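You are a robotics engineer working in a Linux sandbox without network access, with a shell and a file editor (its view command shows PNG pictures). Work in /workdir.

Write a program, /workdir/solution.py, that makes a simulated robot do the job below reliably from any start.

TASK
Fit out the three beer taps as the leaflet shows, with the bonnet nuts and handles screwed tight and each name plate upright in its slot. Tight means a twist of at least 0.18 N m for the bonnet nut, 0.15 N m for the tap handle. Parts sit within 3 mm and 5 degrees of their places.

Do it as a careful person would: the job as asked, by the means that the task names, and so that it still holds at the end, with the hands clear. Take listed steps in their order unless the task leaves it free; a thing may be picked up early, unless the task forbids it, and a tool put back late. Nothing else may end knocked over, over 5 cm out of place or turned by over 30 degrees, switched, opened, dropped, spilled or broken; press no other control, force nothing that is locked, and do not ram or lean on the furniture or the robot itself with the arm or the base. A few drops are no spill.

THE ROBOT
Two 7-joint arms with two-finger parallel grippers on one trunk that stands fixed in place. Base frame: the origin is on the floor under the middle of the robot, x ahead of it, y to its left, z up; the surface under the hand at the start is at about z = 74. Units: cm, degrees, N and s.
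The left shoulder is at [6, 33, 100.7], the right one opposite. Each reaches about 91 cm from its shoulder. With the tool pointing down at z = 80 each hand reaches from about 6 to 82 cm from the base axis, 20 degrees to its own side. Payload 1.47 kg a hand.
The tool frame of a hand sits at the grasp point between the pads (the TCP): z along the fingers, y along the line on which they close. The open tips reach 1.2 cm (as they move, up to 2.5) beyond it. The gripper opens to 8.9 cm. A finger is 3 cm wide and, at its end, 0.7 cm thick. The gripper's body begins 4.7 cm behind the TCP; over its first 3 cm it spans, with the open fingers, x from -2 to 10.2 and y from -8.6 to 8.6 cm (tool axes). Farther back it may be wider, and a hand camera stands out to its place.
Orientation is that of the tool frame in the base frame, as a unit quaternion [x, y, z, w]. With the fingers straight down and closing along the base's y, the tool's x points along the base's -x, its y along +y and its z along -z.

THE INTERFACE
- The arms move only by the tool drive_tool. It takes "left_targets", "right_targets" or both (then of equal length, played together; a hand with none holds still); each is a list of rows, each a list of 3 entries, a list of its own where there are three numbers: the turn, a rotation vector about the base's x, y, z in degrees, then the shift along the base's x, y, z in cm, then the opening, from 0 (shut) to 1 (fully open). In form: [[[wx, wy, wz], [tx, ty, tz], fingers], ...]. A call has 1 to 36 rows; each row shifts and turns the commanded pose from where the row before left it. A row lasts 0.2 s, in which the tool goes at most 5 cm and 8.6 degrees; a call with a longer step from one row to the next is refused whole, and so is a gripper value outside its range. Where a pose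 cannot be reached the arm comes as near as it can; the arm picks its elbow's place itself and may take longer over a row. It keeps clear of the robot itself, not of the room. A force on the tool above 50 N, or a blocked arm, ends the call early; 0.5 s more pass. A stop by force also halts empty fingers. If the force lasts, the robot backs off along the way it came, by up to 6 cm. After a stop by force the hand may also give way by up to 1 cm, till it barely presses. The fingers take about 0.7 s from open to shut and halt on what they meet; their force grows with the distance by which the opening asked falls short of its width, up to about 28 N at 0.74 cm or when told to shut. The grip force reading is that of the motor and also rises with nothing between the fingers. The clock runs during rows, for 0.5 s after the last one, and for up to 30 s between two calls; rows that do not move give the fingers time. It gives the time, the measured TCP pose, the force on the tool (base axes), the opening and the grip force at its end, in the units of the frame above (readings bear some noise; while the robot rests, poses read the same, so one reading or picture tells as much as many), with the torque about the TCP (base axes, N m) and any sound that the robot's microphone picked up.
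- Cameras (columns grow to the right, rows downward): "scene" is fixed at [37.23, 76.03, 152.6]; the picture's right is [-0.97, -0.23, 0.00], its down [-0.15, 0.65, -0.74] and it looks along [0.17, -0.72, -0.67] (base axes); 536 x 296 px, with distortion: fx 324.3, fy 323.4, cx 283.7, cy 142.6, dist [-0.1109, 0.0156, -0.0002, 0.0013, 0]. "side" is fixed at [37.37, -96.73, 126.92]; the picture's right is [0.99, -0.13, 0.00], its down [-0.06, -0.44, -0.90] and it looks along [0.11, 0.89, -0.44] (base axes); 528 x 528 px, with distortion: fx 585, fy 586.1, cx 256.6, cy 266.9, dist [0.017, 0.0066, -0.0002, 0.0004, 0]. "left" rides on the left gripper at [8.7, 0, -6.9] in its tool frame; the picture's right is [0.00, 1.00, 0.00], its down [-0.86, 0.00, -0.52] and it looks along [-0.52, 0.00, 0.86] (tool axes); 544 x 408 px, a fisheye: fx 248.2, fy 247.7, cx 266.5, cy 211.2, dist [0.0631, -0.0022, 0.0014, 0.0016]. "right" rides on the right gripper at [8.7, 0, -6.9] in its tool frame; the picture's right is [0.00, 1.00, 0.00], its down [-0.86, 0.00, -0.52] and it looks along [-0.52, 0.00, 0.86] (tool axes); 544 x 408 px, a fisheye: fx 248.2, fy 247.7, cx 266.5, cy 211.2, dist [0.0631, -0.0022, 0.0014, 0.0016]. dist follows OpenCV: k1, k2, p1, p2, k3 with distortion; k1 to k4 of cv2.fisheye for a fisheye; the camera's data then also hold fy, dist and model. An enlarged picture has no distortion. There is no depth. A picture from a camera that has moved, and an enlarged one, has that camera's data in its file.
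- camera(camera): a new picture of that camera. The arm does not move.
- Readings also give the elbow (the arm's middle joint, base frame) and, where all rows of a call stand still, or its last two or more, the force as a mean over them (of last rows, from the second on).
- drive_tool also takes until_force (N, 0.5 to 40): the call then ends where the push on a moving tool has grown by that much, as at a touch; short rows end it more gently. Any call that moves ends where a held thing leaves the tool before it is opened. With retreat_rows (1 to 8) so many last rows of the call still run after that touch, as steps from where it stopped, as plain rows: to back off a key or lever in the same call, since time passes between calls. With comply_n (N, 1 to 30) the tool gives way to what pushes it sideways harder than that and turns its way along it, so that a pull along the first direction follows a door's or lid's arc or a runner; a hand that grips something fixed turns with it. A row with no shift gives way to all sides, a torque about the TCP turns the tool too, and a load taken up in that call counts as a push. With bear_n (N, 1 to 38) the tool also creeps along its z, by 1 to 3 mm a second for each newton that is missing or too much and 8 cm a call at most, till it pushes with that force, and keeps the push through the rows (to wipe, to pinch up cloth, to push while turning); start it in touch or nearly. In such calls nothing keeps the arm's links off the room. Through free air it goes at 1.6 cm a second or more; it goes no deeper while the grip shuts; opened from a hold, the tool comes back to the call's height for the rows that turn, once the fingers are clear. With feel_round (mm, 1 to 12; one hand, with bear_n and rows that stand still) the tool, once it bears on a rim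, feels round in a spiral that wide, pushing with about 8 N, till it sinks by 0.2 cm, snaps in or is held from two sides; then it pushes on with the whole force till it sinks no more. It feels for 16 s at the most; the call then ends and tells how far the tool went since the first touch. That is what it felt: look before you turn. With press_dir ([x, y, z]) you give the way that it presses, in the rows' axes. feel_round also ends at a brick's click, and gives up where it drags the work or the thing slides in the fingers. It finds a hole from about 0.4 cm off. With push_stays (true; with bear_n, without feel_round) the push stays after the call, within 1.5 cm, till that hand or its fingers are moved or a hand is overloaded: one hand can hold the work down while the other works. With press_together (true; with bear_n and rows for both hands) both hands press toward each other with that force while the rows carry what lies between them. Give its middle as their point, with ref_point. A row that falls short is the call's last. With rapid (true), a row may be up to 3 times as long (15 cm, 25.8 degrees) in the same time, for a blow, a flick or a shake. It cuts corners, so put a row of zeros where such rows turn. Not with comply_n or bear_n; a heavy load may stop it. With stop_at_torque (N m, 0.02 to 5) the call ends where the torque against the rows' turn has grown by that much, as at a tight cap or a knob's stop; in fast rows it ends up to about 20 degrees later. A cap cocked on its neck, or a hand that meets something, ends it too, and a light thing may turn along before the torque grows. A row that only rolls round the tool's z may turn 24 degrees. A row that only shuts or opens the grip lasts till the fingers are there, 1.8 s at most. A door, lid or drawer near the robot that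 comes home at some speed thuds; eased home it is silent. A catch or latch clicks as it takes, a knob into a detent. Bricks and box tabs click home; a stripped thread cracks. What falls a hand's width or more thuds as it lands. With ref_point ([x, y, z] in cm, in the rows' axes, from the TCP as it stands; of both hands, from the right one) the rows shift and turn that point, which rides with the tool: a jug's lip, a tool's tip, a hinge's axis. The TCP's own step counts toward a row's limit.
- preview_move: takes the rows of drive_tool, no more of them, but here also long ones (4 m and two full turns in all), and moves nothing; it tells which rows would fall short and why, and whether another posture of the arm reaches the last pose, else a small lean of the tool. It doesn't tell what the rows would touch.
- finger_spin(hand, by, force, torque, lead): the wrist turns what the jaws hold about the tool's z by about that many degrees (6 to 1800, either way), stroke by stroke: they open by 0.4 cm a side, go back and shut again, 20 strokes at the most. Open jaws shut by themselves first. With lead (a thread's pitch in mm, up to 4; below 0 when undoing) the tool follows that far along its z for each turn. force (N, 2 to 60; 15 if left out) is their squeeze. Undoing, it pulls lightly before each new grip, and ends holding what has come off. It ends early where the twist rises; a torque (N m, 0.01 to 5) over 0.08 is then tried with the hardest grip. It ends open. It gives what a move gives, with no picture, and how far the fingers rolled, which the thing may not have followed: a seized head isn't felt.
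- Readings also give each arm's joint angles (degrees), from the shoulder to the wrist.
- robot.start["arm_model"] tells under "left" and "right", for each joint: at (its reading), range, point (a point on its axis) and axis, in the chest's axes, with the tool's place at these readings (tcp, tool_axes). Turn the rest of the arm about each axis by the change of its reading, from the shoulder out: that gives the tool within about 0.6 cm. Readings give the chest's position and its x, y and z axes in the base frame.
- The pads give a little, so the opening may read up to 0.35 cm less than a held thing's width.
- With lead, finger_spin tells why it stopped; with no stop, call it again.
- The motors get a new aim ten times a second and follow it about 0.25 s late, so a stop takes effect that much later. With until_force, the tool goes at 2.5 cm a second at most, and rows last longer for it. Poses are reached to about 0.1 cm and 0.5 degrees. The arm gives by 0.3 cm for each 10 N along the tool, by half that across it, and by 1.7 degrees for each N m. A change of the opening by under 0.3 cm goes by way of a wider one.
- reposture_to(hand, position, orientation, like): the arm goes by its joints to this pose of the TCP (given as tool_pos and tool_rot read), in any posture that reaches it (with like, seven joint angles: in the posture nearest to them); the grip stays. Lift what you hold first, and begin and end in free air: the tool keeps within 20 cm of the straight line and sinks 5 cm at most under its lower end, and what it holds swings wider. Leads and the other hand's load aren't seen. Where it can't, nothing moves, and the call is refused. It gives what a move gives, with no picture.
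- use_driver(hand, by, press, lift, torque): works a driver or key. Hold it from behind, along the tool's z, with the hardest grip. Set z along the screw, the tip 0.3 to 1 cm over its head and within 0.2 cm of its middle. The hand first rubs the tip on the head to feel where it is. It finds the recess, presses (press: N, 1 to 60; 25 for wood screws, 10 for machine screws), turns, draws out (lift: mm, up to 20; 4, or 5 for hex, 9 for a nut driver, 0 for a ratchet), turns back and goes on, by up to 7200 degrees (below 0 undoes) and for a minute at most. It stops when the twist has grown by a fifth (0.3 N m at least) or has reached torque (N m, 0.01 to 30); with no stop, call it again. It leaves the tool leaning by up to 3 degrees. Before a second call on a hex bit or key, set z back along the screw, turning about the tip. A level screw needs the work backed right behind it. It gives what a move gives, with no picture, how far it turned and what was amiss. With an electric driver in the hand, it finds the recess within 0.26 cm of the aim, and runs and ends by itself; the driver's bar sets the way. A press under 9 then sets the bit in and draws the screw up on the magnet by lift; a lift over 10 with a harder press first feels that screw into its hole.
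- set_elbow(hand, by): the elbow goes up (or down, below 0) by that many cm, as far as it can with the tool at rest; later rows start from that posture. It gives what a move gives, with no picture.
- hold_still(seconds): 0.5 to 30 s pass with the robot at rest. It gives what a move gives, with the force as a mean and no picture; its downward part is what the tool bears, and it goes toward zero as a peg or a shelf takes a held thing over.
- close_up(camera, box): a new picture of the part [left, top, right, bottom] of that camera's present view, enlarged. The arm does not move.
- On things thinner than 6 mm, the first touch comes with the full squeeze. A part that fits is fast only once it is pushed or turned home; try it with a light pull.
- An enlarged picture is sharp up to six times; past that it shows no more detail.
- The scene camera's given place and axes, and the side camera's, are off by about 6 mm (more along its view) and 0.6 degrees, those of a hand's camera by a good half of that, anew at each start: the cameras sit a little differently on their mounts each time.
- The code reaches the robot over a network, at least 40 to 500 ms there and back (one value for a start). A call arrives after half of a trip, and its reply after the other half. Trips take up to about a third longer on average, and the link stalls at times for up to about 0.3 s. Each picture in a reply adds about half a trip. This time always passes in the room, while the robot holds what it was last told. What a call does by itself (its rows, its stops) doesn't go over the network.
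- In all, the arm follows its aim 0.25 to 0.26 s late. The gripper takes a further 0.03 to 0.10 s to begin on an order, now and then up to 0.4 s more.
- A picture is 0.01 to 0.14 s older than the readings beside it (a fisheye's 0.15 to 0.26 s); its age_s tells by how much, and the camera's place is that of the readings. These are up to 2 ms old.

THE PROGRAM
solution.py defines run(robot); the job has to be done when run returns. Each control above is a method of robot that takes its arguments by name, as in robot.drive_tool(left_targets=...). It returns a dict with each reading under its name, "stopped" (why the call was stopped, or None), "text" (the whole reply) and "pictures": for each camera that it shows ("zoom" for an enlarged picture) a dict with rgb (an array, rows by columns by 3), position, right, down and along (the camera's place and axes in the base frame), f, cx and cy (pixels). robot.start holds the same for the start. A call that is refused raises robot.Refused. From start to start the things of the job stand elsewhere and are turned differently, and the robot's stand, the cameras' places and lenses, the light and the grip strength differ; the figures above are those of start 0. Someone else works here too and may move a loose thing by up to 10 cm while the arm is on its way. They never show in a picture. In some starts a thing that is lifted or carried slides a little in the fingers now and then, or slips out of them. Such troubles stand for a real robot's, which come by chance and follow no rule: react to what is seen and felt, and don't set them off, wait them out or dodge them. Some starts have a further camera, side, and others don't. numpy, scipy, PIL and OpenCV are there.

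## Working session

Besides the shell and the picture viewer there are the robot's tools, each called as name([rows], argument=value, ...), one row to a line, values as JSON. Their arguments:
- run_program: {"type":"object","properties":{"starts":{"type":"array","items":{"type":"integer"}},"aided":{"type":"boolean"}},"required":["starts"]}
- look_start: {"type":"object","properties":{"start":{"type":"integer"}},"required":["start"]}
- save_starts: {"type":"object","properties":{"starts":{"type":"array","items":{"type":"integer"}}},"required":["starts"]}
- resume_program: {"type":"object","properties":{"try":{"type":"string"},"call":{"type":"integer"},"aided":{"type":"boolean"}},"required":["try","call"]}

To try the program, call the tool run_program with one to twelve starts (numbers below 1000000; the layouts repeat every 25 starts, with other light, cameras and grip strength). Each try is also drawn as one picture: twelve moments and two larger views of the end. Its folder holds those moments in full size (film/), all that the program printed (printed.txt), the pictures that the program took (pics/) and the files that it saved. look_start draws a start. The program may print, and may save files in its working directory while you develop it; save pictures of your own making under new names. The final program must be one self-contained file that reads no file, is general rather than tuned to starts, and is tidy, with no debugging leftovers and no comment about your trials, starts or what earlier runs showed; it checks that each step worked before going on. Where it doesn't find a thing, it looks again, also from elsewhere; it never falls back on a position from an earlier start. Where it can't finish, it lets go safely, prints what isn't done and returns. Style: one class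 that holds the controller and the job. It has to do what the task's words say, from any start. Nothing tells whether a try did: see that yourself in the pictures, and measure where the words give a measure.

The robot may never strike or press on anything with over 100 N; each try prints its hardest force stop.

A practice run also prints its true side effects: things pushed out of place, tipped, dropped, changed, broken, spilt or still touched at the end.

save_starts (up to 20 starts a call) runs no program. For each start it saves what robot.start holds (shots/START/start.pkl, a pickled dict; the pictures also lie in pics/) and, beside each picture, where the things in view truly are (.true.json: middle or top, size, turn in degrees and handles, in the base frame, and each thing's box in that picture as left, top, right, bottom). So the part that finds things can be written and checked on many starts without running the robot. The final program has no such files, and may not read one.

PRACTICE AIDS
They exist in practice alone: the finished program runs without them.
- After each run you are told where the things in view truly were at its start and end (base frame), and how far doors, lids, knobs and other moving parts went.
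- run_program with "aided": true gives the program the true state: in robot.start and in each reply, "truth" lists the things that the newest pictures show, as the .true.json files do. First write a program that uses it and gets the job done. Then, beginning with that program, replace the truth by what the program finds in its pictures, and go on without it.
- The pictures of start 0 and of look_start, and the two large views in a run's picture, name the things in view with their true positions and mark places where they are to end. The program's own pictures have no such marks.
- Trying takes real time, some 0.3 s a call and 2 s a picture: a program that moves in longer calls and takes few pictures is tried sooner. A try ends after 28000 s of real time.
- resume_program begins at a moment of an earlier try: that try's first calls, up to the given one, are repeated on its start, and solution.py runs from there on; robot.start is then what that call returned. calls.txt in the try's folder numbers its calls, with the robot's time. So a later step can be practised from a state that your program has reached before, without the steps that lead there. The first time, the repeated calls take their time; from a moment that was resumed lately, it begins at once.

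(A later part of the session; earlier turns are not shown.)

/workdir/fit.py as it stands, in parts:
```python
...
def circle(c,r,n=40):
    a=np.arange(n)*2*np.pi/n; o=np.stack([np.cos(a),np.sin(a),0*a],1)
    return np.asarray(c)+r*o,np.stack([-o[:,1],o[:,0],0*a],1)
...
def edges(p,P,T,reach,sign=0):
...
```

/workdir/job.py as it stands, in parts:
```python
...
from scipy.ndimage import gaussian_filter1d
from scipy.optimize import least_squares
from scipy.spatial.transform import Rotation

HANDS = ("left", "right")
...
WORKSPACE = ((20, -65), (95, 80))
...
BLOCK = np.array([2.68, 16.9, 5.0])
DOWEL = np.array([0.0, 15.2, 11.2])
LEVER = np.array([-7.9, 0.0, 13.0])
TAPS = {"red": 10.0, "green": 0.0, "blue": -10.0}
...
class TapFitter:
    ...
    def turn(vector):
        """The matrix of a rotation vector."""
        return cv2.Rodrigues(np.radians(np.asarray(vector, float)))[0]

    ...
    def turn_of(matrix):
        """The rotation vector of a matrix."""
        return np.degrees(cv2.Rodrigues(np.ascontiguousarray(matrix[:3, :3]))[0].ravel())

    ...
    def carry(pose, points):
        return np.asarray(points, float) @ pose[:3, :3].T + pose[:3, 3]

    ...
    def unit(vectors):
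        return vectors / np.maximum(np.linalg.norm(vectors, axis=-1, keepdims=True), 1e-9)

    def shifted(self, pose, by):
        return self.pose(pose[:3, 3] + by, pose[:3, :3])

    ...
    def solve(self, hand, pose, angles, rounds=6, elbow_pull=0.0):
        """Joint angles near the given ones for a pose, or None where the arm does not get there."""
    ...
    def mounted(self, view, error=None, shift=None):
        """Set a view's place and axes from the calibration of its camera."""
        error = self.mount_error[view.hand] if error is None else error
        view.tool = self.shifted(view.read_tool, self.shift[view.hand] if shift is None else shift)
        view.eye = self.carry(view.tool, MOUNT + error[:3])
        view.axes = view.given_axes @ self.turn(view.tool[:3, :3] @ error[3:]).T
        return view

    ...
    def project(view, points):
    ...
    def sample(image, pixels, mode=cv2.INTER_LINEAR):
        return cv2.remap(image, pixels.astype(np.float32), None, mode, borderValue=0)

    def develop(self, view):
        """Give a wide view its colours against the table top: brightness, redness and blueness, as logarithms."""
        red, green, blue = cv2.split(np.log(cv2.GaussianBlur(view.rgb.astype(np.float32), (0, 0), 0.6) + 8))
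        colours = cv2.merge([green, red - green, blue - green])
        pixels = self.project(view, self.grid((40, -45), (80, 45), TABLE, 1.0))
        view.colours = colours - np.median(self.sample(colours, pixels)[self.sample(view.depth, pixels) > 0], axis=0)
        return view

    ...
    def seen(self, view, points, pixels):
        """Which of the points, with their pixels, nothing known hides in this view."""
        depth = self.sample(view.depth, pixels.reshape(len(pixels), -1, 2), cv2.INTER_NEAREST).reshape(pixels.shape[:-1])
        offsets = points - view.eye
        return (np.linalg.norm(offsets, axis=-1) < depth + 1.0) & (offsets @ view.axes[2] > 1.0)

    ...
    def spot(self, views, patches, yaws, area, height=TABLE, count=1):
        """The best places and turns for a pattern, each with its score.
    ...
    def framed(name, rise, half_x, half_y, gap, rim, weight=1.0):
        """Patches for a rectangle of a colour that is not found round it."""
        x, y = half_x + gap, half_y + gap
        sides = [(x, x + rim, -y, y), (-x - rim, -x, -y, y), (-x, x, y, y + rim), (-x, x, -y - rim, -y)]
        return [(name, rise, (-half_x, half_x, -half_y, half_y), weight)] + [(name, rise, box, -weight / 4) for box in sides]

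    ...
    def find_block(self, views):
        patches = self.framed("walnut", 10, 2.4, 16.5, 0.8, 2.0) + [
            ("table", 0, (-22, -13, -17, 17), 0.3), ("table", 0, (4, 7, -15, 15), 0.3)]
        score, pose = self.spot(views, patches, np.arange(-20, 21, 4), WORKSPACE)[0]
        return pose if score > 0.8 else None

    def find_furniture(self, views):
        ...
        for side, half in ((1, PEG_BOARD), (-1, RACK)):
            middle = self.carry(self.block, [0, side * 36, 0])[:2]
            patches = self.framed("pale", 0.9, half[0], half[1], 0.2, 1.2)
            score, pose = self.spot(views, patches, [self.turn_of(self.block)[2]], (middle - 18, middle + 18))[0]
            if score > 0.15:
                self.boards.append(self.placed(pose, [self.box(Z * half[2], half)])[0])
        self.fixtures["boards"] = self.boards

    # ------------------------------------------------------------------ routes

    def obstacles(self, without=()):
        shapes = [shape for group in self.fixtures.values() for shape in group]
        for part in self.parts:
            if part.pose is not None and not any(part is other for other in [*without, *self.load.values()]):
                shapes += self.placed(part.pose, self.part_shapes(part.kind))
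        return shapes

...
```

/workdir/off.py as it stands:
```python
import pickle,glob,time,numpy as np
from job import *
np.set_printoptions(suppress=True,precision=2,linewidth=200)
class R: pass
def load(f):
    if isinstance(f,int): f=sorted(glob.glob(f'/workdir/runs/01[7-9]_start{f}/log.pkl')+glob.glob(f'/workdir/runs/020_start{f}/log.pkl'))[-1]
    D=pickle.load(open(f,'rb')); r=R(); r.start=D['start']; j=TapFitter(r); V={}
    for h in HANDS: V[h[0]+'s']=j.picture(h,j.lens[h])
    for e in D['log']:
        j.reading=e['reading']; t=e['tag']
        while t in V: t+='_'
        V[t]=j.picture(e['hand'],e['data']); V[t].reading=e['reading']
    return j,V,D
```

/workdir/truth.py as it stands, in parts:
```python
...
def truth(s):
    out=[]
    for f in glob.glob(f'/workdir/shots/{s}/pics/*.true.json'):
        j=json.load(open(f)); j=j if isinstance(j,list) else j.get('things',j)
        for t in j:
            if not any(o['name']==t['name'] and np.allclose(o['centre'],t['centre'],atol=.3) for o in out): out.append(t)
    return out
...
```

```bash
cd /workdir && python3 - <<'E'
s=open('job.py').read()
s=s.replace('''        patches = self.framed("walnut", 10, 2.4, 16.5, 0.8, 2.0) + [
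            ("table", 0, (-22, -13, -17, 17), 0.3), ("table", 0, (4, 7, -15, 15), 0.3)]
        score, pose = self.spot(views, patches, np.arange(-20, 21, 4), WORKSPACE)[0]
        return pose if score > 0.8 else None
''','''        patches = self.framed("walnut", 10, 2.4, 16.5, 0.4, 1.5) + [
            ("table", 0, (-22, -13, -17, 17), 0.3), ("table", 0, (4, 7, -15, 15), 0.3)]
        patches += [("steel", 6.5, (-11, -3.5, y - 1, y + 1), 0.3) for y in TAPS.values()]
        score, pose = self.spot(views, patches, np.arange(-20, 21, 2), WORKSPACE)[0]
        return pose if score > 1.0 else None
''')
a=s.index('    # ------------------------------------------------------------------ routes')
new='''    # ------------------------------------------------------------------ measuring by edges

    @staticmethod
    def strokes(starts, ends, spacing):
        """Points and tangents along straight edges, as rows of six."""
        rows = [np.zeros((0, 6))]
        for start, end in zip(starts, ends):
            count = int(np.ceil(np.linalg.norm(end - start) / spacing))
            steps = (np.arange(count)[:, None] + 0.5) / count
            rows.append(np.c_[start + steps * (end - start), np.tile(end - start, (count, 1))])
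        return np.vstack(rows)

    def prism_edges(self, corners, height, eye, spacing):
        """The edges of an upright prism, its corners listed anticlockwise, that face the eye."""
        low = np.c_[corners, np.zeros(len(corners))]
        high, onward = low + Z * height, np.roll(low, -1, axis=0) - low
        facing = np.sum(np.cross(onward, Z) * (eye - low), axis=1) > 0
        top, bottom, upright = facing | (eye[2] > height), facing | (eye[2] < 0), facing != np.roll(facing, 1)
        return self.strokes([*high[top], *low[bottom], *low[upright]],
                            [*(high + onward)[top], *(low + onward)[bottom], *high[upright]], spacing)

    def lathe_edges(self, profile, eye, spacing):
        """The outline and the sharp rims of a turned shape; its profile lists radius and height from below."""
        profile = np.array(profile, float)
        runs = self.unit(np.diff(profile, axis=0))
        distance, bearing = np.hypot(eye[0], eye[1]), np.arctan2(eye[1], eye[0])
        limits = (runs[:, 1] * profile[:-1, 0] + runs[:, 0] * (eye[2] - profile[:-1, 1])) / max(distance, 1e-6)
        rows = []
        for i in range(1, len(runs)):
            angles = np.linspace(-np.pi, np.pi, int(np.ceil(2 * np.pi * profile[i, 0] / spacing)), endpoint=False)
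            below, above = (runs[k, 1] * np.cos(angles) > limits[k] for k in (i - 1, i))
            angles = angles[(below != above) | (above & (runs[i - 1] @ runs[i] < 0.8))] + bearing
            out = np.c_[np.cos(angles), np.sin(angles), 0 * angles]
            rows.append(np.c_[out * profile[i, 0] + Z * profile[i, 1], np.cross(Z, out)])
        for i in np.flatnonzero((runs[:, 1] > 0) & (np.abs(limits) < runs[:, 1])):
            for angle in bearing + np.array([1, -1]) * np.arccos(limits[i] / runs[i, 1]):
                ends = profile[i:i + 2] @ [[np.cos(angle), np.sin(angle), 0], Z]
                rows.append(self.strokes(ends[:1], ends[1:], spacing))
        return np.vstack(rows)

    @staticmethod
    def rectangle(half_x, half_y):
        return np.array([[1, -1], [1, 1], [-1, 1], [-1, -1]]) * [half_x, half_y]

    def block_edges(self, eye):
        rows = [self.prism_edges(self.rectangle(*BLOCK[:2]), 2 * BLOCK[2], eye, 0.7)]
        pins = [(DOWEL * [1, side, 1], [(0.39, -1.2), (0.39, -0.2), (0.22, 0), (0, 0)]) for side in (1, -1)]
        pins += [(LEVER + Y * y, [(0.49, -3.5), (0.49, -0.1), (0.39, 0), (0, 0)]) for y in TAPS.values()]
        for top, profile in pins:
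            rows.append(self.lathe_edges(profile, eye - top, 0.2) + np.r_[top, 0, 0, 0])
        rows = np.vstack(rows)
        return rows[rows[:, 2] > 0.5]

    def visible_edges(self, view, pose, edges):
        """The edge points of a thing that a view shows: in its own frame, in the picture, and their normals there."""
        rows = edges(self.carry(np.linalg.inv(pose), view.eye))
        points = self.carry(pose, rows[:, :3])
        pixels = self.project(view, points)
        tangents = self.unit(self.project(view, points + 0.01 * self.unit(rows[:, 3:]) @ pose[:3, :3].T) - pixels)
        shown = self.seen(view, points, pixels) & ((pixels > 4) & (pixels < np.array(view.depth.shape[::-1]) - 5)).all(1)
        return rows[shown, :3], pixels[shown], tangents[shown, ::-1] * [-1, 1]

    @staticmethod
    def contrasts(view):
        """A view's brightness and colour on scales on which an edge of either counts alike."""
        red, green, blue = cv2.split(np.log(view.rgb.astype(np.float32) + 15))
        return cv2.merge([green, 1.5 * (red - green), 1.5 * (blue - green)])

    def match(self, view, pose, edges, reach):
        """For each edge point, the picture's edge within reach (cm) across it, and a weight."""
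        points, pixels, normals = self.visible_edges(view, pose, edges)
        scale = view.focal[0] / np.linalg.norm(self.carry(pose, points) - view.eye, axis=1)
        if len(points) == 0:
            return SimpleNamespace(points=points, pixels=pixels, normals=normals, weights=scale, scale=scale)
        reach = max(2.0, reach * np.median(scale))
        steps = np.arange(-reach - 4, reach + 4.1, 0.5)
        across = pixels[:, None] + steps[:, None] * normals[:, None]
        image = self.contrasts(view)
        profile = sum(self.sample(image, across + aside * normals[:, None, ::-1] * [-1, 1]) for aside in (-1.5, 0, 1.5)) / 3
        slope = np.linalg.norm(gaussian_filter1d(profile, 2.0, axis=1, order=1), axis=2) * 2
        peaks = (slope >= np.roll(slope, 1, axis=1)) & (slope > np.roll(slope, -1, axis=1)) & (np.abs(steps) <= reach)
        rating = peaks * np.sqrt(slope) * np.exp(-0.5 * (steps / reach) ** 2)
        at, every = np.clip(rating.argmax(1), 1, len(steps) - 2), np.arange(len(points))
        before, peak, after = (slope[every, at + k] for k in (-1, 0, 1))
        offsets = steps[at] + 0.25 * (before - after) / np.minimum(before - 2 * peak + after, -1e-6)
        weights = peaks[every, at] * np.clip(peak / 0.025 - 0.4, 0, 1)
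        return SimpleNamespace(points=points, pixels=pixels + (offsets * peaks[every, at])[:, None] * normals,
                               normals=normals, weights=weights, scale=scale)

    def fit(self, views, edges, place, spread, reaches):
        """Adjust values, of the given spread about zero, till the edges of the thing at place(values) lie on those seen.

        Returns the values and the share of its edges that the pictures bear out."""
        values, spread = np.zeros(len(spread)), np.array(spread, float)

        def misses(trial):
            pose = place(trial)
            return np.concatenate([np.sum((self.project(view, self.carry(pose, m.points)) - m.pixels) * m.normals, axis=1)
                                   / m.scale for view, m in zip(views, matches)])

        for reach in reaches:
            pose = place(values)
            matches = [self.match(view, pose, edges, reach) for view in views]
            strengths = np.concatenate([m.weights for m in matches])
            miss = misses(values)
            slopes = np.array([misses(values + step) - miss for step in np.diag(spread * 0.01)]).T * 100
            change = np.zeros(len(values))
            for tolerance in reach / np.array([1.5, 3, 5, 5]):
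                weights = strengths / (1 + ((miss + slopes @ change) / tolerance) ** 2) / 0.04 ** 2
                change = -np.linalg.solve((slopes.T * weights) @ slopes + np.eye(len(values)),
                                          (slopes.T * weights) @ miss + values / spread)
            values = values + change * spread
        return values, np.sum(strengths * (np.abs(misses(values)) < 0.05)) / max(len(strengths), 20)

    def search(self, views, edges, poses):
        """Of the poses, the one at which the edges of a thing lie best on those seen."""
        poses, total = np.array(poses), 0
        for view in views:
            points, _, normals = self.visible_edges(view, poses[len(poses) // 2], edges)
            if len(points) == 0:
                continue
            blur = max(1.0, 0.04 * view.focal[0] / np.linalg.norm(poses[0, :3, 3] - view.eye))
            image = cv2.GaussianBlur(self.contrasts(view), (0, 0), blur)
            pixels = self.project(view, points @ poses[:, :3, :3].transpose(0, 2, 1) + poses[:, None, :3, 3])
            steps = self.sample(image, pixels + blur * normals) - self.sample(image, pixels - blur * normals)
            total = total + np.sqrt(np.minimum(np.linalg.norm(steps, axis=2), 0.3)).sum(1)
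        return poses[np.argmax(total)]

    def nudged(self, pose, shift, turn=(0, 0, 0)):
        return self.pose(pose[:3, 3] + shift, self.turn(turn) @ pose[:3, :3])

    def around(self, pose, reach, step, yaws=(0,)):
        """Poses on a level grid round a pose."""
        steps = np.linspace(-reach, reach, 2 * int(reach / step) + 1)
        turned = [self.nudged(pose, 0, Z * yaw) for yaw in yaws]
        return [self.shifted(one, [x, y, 0]) for one in turned for x in steps for y in steps]

    def calibrate(self, views, rough):
        """Find the block's pose together with how each camera sits on its hand and each hand's readings are off."""
        def place(values):
            for i, hand in enumerate(HANDS):
                self.mount_error[hand], self.shift[hand] = values[3 + 9 * i:9 + 9 * i], values[9 + 9 * i:12 + 9 * i]
            for view in views:
                self.mounted(view)
            return self.nudged(rough, [*values[:2], 0], Z * values[2])

        values, share = self.fit(views, self.block_edges, place, [1, 1, 2] + ([0.25] * 3 + [0.3] * 3 + [0.15] * 3) * 2,
                                 (0.9, 0.6, 0.4, 0.25, 0.15, 0.1, 0.08))
        return place(values), share

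'''
s=s[:a]+new+s[a:]
s=s.replace("from scipy.optimize import least_squares\n","")
open('job.py','w').write(s)
E
cat >> off.py <<'E'
def draw(j,v,pose,edges,k=1,im=None,col=(0,255,0)):
    if im is None: im=cv2.resize(v.rgb[...,::-1],None,fx=k,fy=k,interpolation=cv2.INTER_CUBIC)
    for u in j.visible_edges(v,pose,edges)[1]: cv2.circle(im,tuple(int(x) for x in ((u+.5)*k-.5)*16),12,col,-1,cv2.LINE_AA,4)
    return im
def mont(ims,n,f='pics/m.png'):
    H=max(i.shape[0] for i in ims); W=max(i.shape[1] for i in ims); ims=[cv2.copyMakeBorder(i,0,H-i.shape[0],0,W-i.shape[1],0) for i in ims]
    while len(ims)%n: ims.append(ims[0]*0)
    cv2.imwrite(f,np.vstack([np.hstack(ims[i:i+n]) for i in range(0,len(ims),n)]))
import json
TR=json.load(open('/workdir/truth.json'))
def nominal(s):
    g=min((t['centre'] for t in TR[str(s)] if t['name']=='name plate'),key=lambda c:c[0]); return np.array([*(np.array(g[:2])+[7.75,27]),74])
STARTS=[s for s in range(25) if s!=21]
def wide(j,V): return [j.develop(V[t]) for t in V if V[t].fisheye is not None]
def zooms(V): return [V[t] for t in V if V[t].fisheye is None and t!='leaf']
E
cat > t8.py <<'E'
from off import *
out={}
for s in STARTS:
    j,V,D=load(s); W=wide(j,V); b=nominal(s)
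    rough=j.find_block(W); t1=time.time()
    B,share=j.calibrate(zooms(V),rough); out[s]=(B,j.mount_error,j.shift)
    print(s,rough[:2,3]-b[:2],round(j.turn_of(rough)[2]),B[:2,3]-b[:2],f'{j.turn_of(B)[2]:.2f} {share:.2f}',*[np.r_[j.mount_error[h],j.shift[h]] for h in HANDS])
    if s==0: mont([draw(j,v,B,j.block_edges) for v in zooms(V)],3)
print(time.time()-t1); pickle.dump(out,open('cal.pkl','wb'))
E
python3 t8.py
```

```text
0 [1. 0.] -2 [ 0.51 -0.18] -2.44 0.22 [ 0.39 -0.79 -0.46 -0.87 -0.42 -0.54 -0.08  0.02  0.11] [-0.19  0.28 -0.23  0.19  0.34  0.37  0.09 -0.01  0.19]
1 [1.   0.25] 2 [0.86 0.37] 1.84 0.23 [ 0.39  0.01 -0.43  0.35 -0.53 -0.55  0.14  0.1   0.03] [ 0.38 -0.02  0.01 -0.42 -0.51  1.34 -0.14 -0.11 -0.1 ]
2 [0. 0.] 0 [-0.1   0.12] 0.36 0.54 [ 0.21 -0.05  0.21  0.2  -0.27 -0.24 -0.01  0.    0.02] [ 0.15  0.23 -0.15 -0.21 -0.14 -0.28  0.01 -0.01  0.18]
3 [0.  0.5] 2 [-0.06  0.01] 0.04 0.56 [ 0.34  0.13 -0.19 -0.01 -0.75  0.04 -0.04  0.01  0.19] [-0.54  0.1   0.17 -0.19 -0.25 -0.11  0.04 -0.    0.02]
4 [0.25 0.  ] -2 [-0.04  0.04] 0.15 0.61 [ 0.12 -0.21  0.01 -0.14  0.07 -0.27 -0.    0.    0.03] [ 0.05  0.16  0.48 -0.31 -0.13 -0.14  0.01 -0.01  0.08]
5 [0. 0.] 0 [0.   0.08] 0.22 0.54 [ 0.22 -0.26 -0.34  0.39 -0.76 -0.5  -0.02  0.02  0.17] [ 0.32 -0.06 -0.33 -0.13 -0.06 -0.05  0.02 -0.02  0.25]
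6 [ 0.5  -0.25] -4 [ 0.16 -0.1 ] -1.93 0.28 [-0.25 -0.33 -0.02 -0.82  0.36  0.57  0.03 -0.12  0.11] [ 0.11 -0.19 -0.27 -0.42 -0.39  0.6  -0.03  0.11 -0.03]
7 [0. 0.] 0 [-0.07 -0.  ] 0.09 0.54 [-0.27  0.17  0.23 -0.07 -0.19 -0.16 -0.03 -0.    0.13] [ 0.04 -0.13  0.28 -0.1  -0.2   0.21  0.03  0.    0.03]
8 [0. 0.] 0 [-0.09  0.06] 0.19 0.55 [ 0.09 -0.18 -0.13 -0.49 -0.6   0.26 -0.04 -0.    0.09] [ 0.31  0.26  0.19  0.02 -0.35 -0.45  0.04  0.    0.01]
9 [0.25 0.25] 0 [-0.03  0.04] 0.10 0.50 [ 0.58 -0.23  0.19 -0.13 -0.51 -0.17  0.01  0.    0.04] [ 0.06  0.28  0.49  0.1  -0.51 -0.4  -0.01  0.    0.16]
10 [0.25 0.25] 0 [-0.    0.27] 0.79 0.36 [ 0.09 -0.57 -0.23 -1.2   0.24 -1.26 -0.12  0.02  0.28] [ 0.11  0.17 -0.27 -0.27 -0.16 -0.69  0.12 -0.02 -0.13]
11 [0. 0.] -2 [-0.07  0.06] 0.22 0.55 [ 0.35  0.05 -0.04 -0.28 -0.3  -0.36 -0.02  0.    0.07] [ 0.26  0.01  0.23  0.11 -0.5   0.08  0.02 -0.    0.11]
12 [0.5 0. ] 0 [-0.03  0.04] 0.07 0.55 [-0.28  0.15  0.31 -0.02 -0.09  0.43  0.02  0.    0.08] [-0.24 -0.36  0.17 -0.4  -0.52  0.06 -0.01 -0.    0.09]
13 [0.75 0.25] 2 [0.21 0.36] 2.55 0.28 [ 0.18 -0.16 -0.15  0.31 -0.62 -1.26 -0.04 -0.11  0.13] [-0.07  0.37 -0.27  1.26  0.55 -0.9   0.05  0.1   0.19]
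14 [0.   0.25] 2 [-0.06  0.02] -0.11 0.52 [ 0.24 -0.19 -0.21 -0.14 -0.34  0.11  0.01  0.01  0.07] [-0.19 -0.25 -0.16 -0.04 -0.03  0.01 -0.01 -0.    0.07]
15 [ 0.   -0.25] -2 [-0.01  0.05] 0.15 0.56 [ 0.25  0.21  0.03 -0.19  0.09 -0.18  0.    0.03  0.08] [ 0.38  0.31  0.1   0.48 -0.06 -0.49 -0.   -0.04  0.25]
16 [0.25 0.25] -2 [0.16 0.17] 0.18 0.48 [ 0.14  0.09 -0.36 -0.41  1.17 -0.11 -0.16 -0.11  0.24] [-0.22  0.32  0.42  0.28  0.01 -0.37  0.16  0.11  0.11]
17 [0.5  0.25] 0 [0.01 0.22] 0.67 0.46 [ 0.02 -0.42 -0.1  -0.54  0.62 -1.07 -0.08 -0.05  0.2 ] [-0.46 -0.08  0.11 -0.12  0.04 -1.07  0.09  0.05 -0.05]
18 [0.75 0.  ] 0 [0.27 0.04] 1.08 0.27 [-0.14 -1.04  0.15 -1.2  -0.03 -1.79 -0.15 -0.11  0.11] [ 0.49 -0.02 -0.42 -0.22 -0.78 -1.15  0.16  0.11 -0.17]
19 [ 0.25 -0.25] -2 [-0.11  0.04] -0.15 0.60 [-0.22 -0.21 -0.16 -0.18 -0.28 -0.14  0.03  0.    0.09] [ 0.12  0.02 -0.08  0.29 -0.15 -0.41 -0.02 -0.01  0.08]
20 [ 0.5  -0.25] -4 [ 0.27 -0.29] -3.59 0.23 [-0.14 -0.1  -0.27 -0.59  0.98  0.26  0.01 -0.04 -0.04] [-0.2  -0.2  -0.43 -0.38  0.49  0.49 -0.    0.04  0.  ]
22 [0.25 0.  ] 0 [-0.16  0.06] 0.12 0.55 [-0.39  0.13  0.19 -0.34 -0.3   0.21  0.01 -0.03 -0.19] [ 0.23  0.08 -0.06 -0.03 -0.67  0.17  0.    0.03 -0.08]
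23 [0.5 0. ] -2 [-0.06  0.08] -0.33 0.46 [-0.53 -0.51 -0.51 -0.19  1.77 -0.38 -0.02 -0.05  0.24] [-0.4   0.44  0.53  0.11 -0.12 -0.03  0.03  0.04 -0.08]
24 [0. 0.] 0 [-0.11  0.03] 0.13 0.58 [ 0.12 -0.02  0.23 -0.14 -0.59 -0.07 -0.   -0.02 -0.04] [-0.15  0.42  0.41 -0.03  0.06 -0.04  0.    0.01  0.01]
0.9808089733123779
```

View /workdir/pics/m.png

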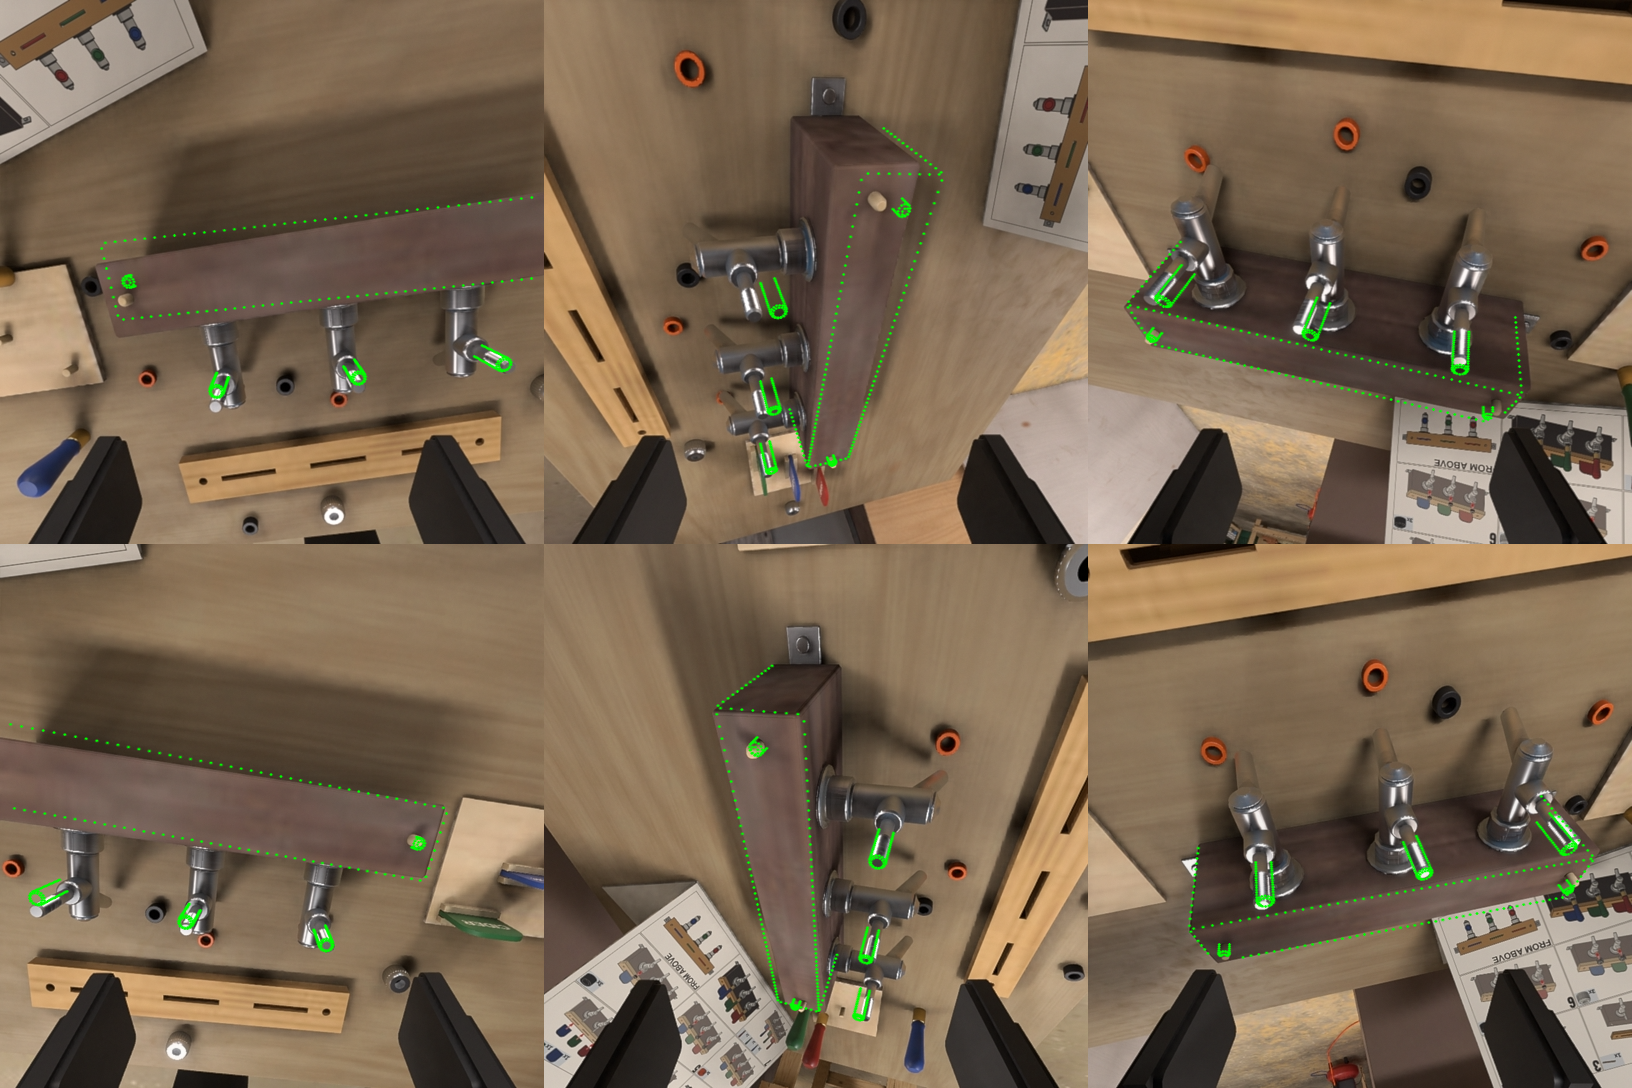

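```bash
cd /workdir && python3 - <<'E'
s=open('job.py').read()
s=s.replace('''    def fit(self, views, edges, place, spread, reaches):
        """Adjust values, of the given spread about zero, till the edges of the thing at place(values) lie on those seen.

        Returns the values and the share of its edges that the pictures bear out."""
''','''    def fit(self, views, edges, place, spread, reaches, matches=None):
        """Adjust values, of the given spread about zero, till the edges of the thing at place(values) lie on those seen.

        Returns its pose and the share of its edges that the pictures bear out."""
''')
s=s.replace('''        for reach in reaches:
            pose = place(values)
            matches = [self.match(view, pose, edges, reach) for view in views]
''','''        for stage, reach in enumerate(reaches):
            if stage or matches is None:
                matches = [self.match(view, place(values), edges, reach) for view in views]
''')
s=s.replace("        return values, np.sum(strengths * (np.abs(misses(values)) < 0.05)) / max(len(strengths), 20)",
"        return place(values), np.sum(strengths * (np.abs(misses(values)) < 0.06)) / max(len(strengths), 20)")
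s=s.replace('''    def search(self, views, edges, poses):
        """Of the poses, the one at which the edges of a thing lie best on those seen."""''','''    def search(self, views, edges, poses, step):
        """Of the poses, which lie a step apart, the one at which the edges of a thing lie best on those seen."""''')
s=s.replace("blur = max(1.0, 0.04 * view","blur = max(1.0, 0.4 * step * view")
a=s.index("        values, share = self.fit(views, self.block_edges, place, [1, 1, 2]")
b=s.index("    # ------------------------------------------------------------------ routes")
s=s[:a]+'''        matches = []
        for view in views:
            near = self.search([view], self.block_edges, self.around(rough, 1.8, 0.2, np.arange(-5, 5.1)), 0.2)
            near, _ = self.fit([view], self.block_edges, lambda values: self.nudged(near, values[:3], values[3:]),
                               [0.3] * 3 + [0.5] * 3, (0.3, 0.2, 0.12))
            matches.append(self.match(view, near, self.block_edges, 0.1))
        return self.fit(views, self.block_edges, place, [1, 1, 2] + ([0.25] * 3 + [0.3] * 3 + [0.15] * 3) * 2,
                        (2.0, 0.2, 0.12, 0.08), matches)

'''+s[b:]
open('job.py','w').write(s)
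E
sed -i 's/rough=j.find_block(W); t1/rough=j.find_block(W); t1/; s/mont(\[draw(j,v,B,j.block_edges) for v in zooms(V)\],3)/mont([draw(j,v,B,j.block_edges,2)[350:950,100:1000] for v in (V["la"],V["lb"],V["rc"],V["rb"])],2)/' t8.py; python3 t8.py
```

```text
0 [1. 0.] -2 [-0.03  0.02] 0.06 0.66 [ 0.16 -0.11 -0.1  -0.28 -0.38  0.01  0.   -0.    0.07] [ 0.05  0.05 -0.08 -0.23 -0.31 -0.16  0.02  0.    0.11]
1 [1.   0.25] 2 [-0.06  0.03] 0.19 0.65 [ 0.45 -0.15 -0.   -0.47 -0.39 -0.16 -0.01  0.    0.06] [-0.08  0.17 -0.16 -0.15  0.04 -0.2   0.03  0.    0.08]
2 [0. 0.] 0 [-0.1   0.12] 0.37 0.60 [ 0.21 -0.05  0.21  0.19 -0.28 -0.24 -0.01  0.    0.02] [ 0.14  0.24 -0.17 -0.2  -0.11 -0.29  0.02 -0.01  0.18]
3 [0.  0.5] 2 [-0.09  0.03] 0.07 0.61 [ 0.02  0.05 -0.45 -0.11 -0.06 -0.04 -0.02 -0.    0.12] [-0.54  0.09  0.18 -0.19 -0.25 -0.14  0.02  0.02  0.03]
4 [0.25 0.  ] -2 [-0.04  0.04] 0.14 0.67 [ 0.11 -0.21  0.01 -0.13  0.09 -0.26 -0.    0.    0.03] [ 0.06  0.16  0.48 -0.31 -0.14 -0.13  0.01 -0.01  0.08]
5 [0. 0.] 0 [-0.02  0.07] -0.03 0.58 [-0.01 -0.17 -0.52  0.47 -0.26 -0.2   0.02  0.01  0.12] [ 0.32  0.02 -0.34 -0.08 -0.07  0.21 -0.02 -0.01  0.24]
6 [ 0.5  -0.25] -4 [-0.05  0.03] 0.15 0.64 [ 0.06 -0.42  0.41 -0.51 -0.54 -0.4  -0.   -0.   -0.05] [-0.   -0.08  0.27  0.02 -0.41  0.1   0.01 -0.01  0.1 ]
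7 [0. 0.] 0 [-0.07 -0.01] 0.05 0.62 [-0.27  0.18  0.23 -0.06 -0.18 -0.12 -0.03 -0.    0.13] [ 0.04 -0.13  0.28 -0.11 -0.18  0.25  0.03  0.    0.03]
8 [0. 0.] 0 [-0.1   0.06] 0.13 0.61 [ 0.06 -0.16 -0.15 -0.48 -0.54  0.33 -0.04 -0.    0.08] [ 0.28  0.26  0.15 -0.02 -0.27 -0.39  0.04  0.   -0.01]
9 [0.25 0.25] 0 [-0.03  0.04] 0.10 0.58 [ 0.57 -0.23  0.18 -0.12 -0.5  -0.16  0.01 -0.    0.03] [ 0.05  0.3   0.49  0.12 -0.49 -0.38 -0.01  0.01  0.17]
10 [0.25 0.25] 0 [-0.07 -0.02] 0.10 0.67 [ 0.25  0.35  0.11 -0.08 -0.41 -0.12 -0.05  0.01  0.16] [ 0.05  0.6   0.35  0.18 -0.53 -0.09  0.06 -0.   -0.05]
11 [0. 0.] -2 [-0.07  0.06] 0.19 0.62 [ 0.34  0.06 -0.06 -0.27 -0.27 -0.33 -0.01  0.    0.06] [ 0.23  0.01  0.21  0.1  -0.43  0.11  0.01 -0.    0.11]
12 [0.5 0. ] 0 [-0.04  0.05] 0.29 0.65 [-0.25  0.07  0.35 -0.09 -0.18  0.2  -0.02  0.01  0.09] [-0.18 -0.36  0.18 -0.33 -0.72 -0.17  0.04 -0.01  0.11]
13 [0.75 0.25] 2 [-0.1   0.03] -0.15 0.65 [-0.24  0.08  0.39  0.04 -0.57  0.23  0.04 -0.02 -0.07] [ 0.16 -0.09  0.42  0.11 -0.55 -0.17 -0.02  0.02 -0.04]
14 [0.   0.25] 2 [-0.06  0.02] -0.12 0.58 [ 0.24 -0.19 -0.21 -0.15 -0.34  0.12  0.01  0.01  0.07] [-0.2  -0.24 -0.16 -0.03 -0.01  0.02 -0.01 -0.    0.07]
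15 [ 0.   -0.25] -2 [-0.01  0.05] 0.15 0.62 [ 0.25  0.21  0.03 -0.19  0.1  -0.18  0.    0.03  0.08] [ 0.38  0.31  0.1   0.47 -0.05 -0.49 -0.   -0.04  0.24]
16 [0.25 0.25] -2 [-0.01  0.03] 0.12 0.64 [ 0.95  0.03 -0.19 -0.23 -0.04  0.13 -0.02  0.01  0.1 ] [-0.24  0.35  0.35  0.31  0.04 -0.34  0.03 -0.    0.03]
17 [0.5  0.25] 0 [-0.07  0.01] 0.06 0.68 [ 0.26 -0.07  0.36 -0.17 -0.48 -0.38  0.01  0.   -0.07] [-0.53  0.23  0.27  0.18 -0.03 -0.45  0.01  0.   -0.09]
18 [0.75 0.  ] 0 [-0.04 -0.01] 0.06 0.67 [-0.4  -0.13  0.38 -0.09 -0.44 -0.15 -0.01  0.    0.07] [-0.16 -0.12 -0.23 -0.21 -0.01 -0.23  0.02 -0.    0.03]
19 [ 0.25 -0.25] -2 [-0.22  0.17] -0.01 0.59 [-0.8  -0.36 -0.19  0.01  0.41 -0.27  0.13 -0.12  0.2 ] [ 0.07 -0.03 -0.1   0.25 -0.03 -0.56 -0.12  0.11  0.08]
20 [ 0.5  -0.25] -4 [-0.07  0.02] 0.16 0.63 [ 0.59  0.14  0.53 -0.03 -0.34 -0.18 -0.01  0.    0.1 ] [ 0.06 -0.35 -0.02  0.01 -0.41 -0.24  0.02 -0.01  0.14]
22 [0.25 0.  ] 0 [-0.17  0.07] 0.12 0.61 [-0.41  0.13  0.17 -0.34 -0.25  0.21  0.01 -0.03 -0.2 ] [ 0.23  0.07 -0.07 -0.04 -0.66  0.16  0.    0.03 -0.09]
23 [0.5 0. ] -2 [-0.15  0.03] -0.05 0.63 [-0.04 -0.09  0.23  0.43  0.16 -0.27  0.05 -0.   -0.06] [-0.36  0.4   0.6   0.13 -0.24 -0.29 -0.03  0.   -0.04]
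24 [0. 0.] 0 [-0.11  0.02] 0.06 0.64 [ 0.1  -0.    0.22 -0.13 -0.54 -0.01  0.01 -0.02 -0.04] [-0.13  0.44  0.43 -0.02 -0.    0.03 -0.01  0.01  0.02]
6.557151556015015
```

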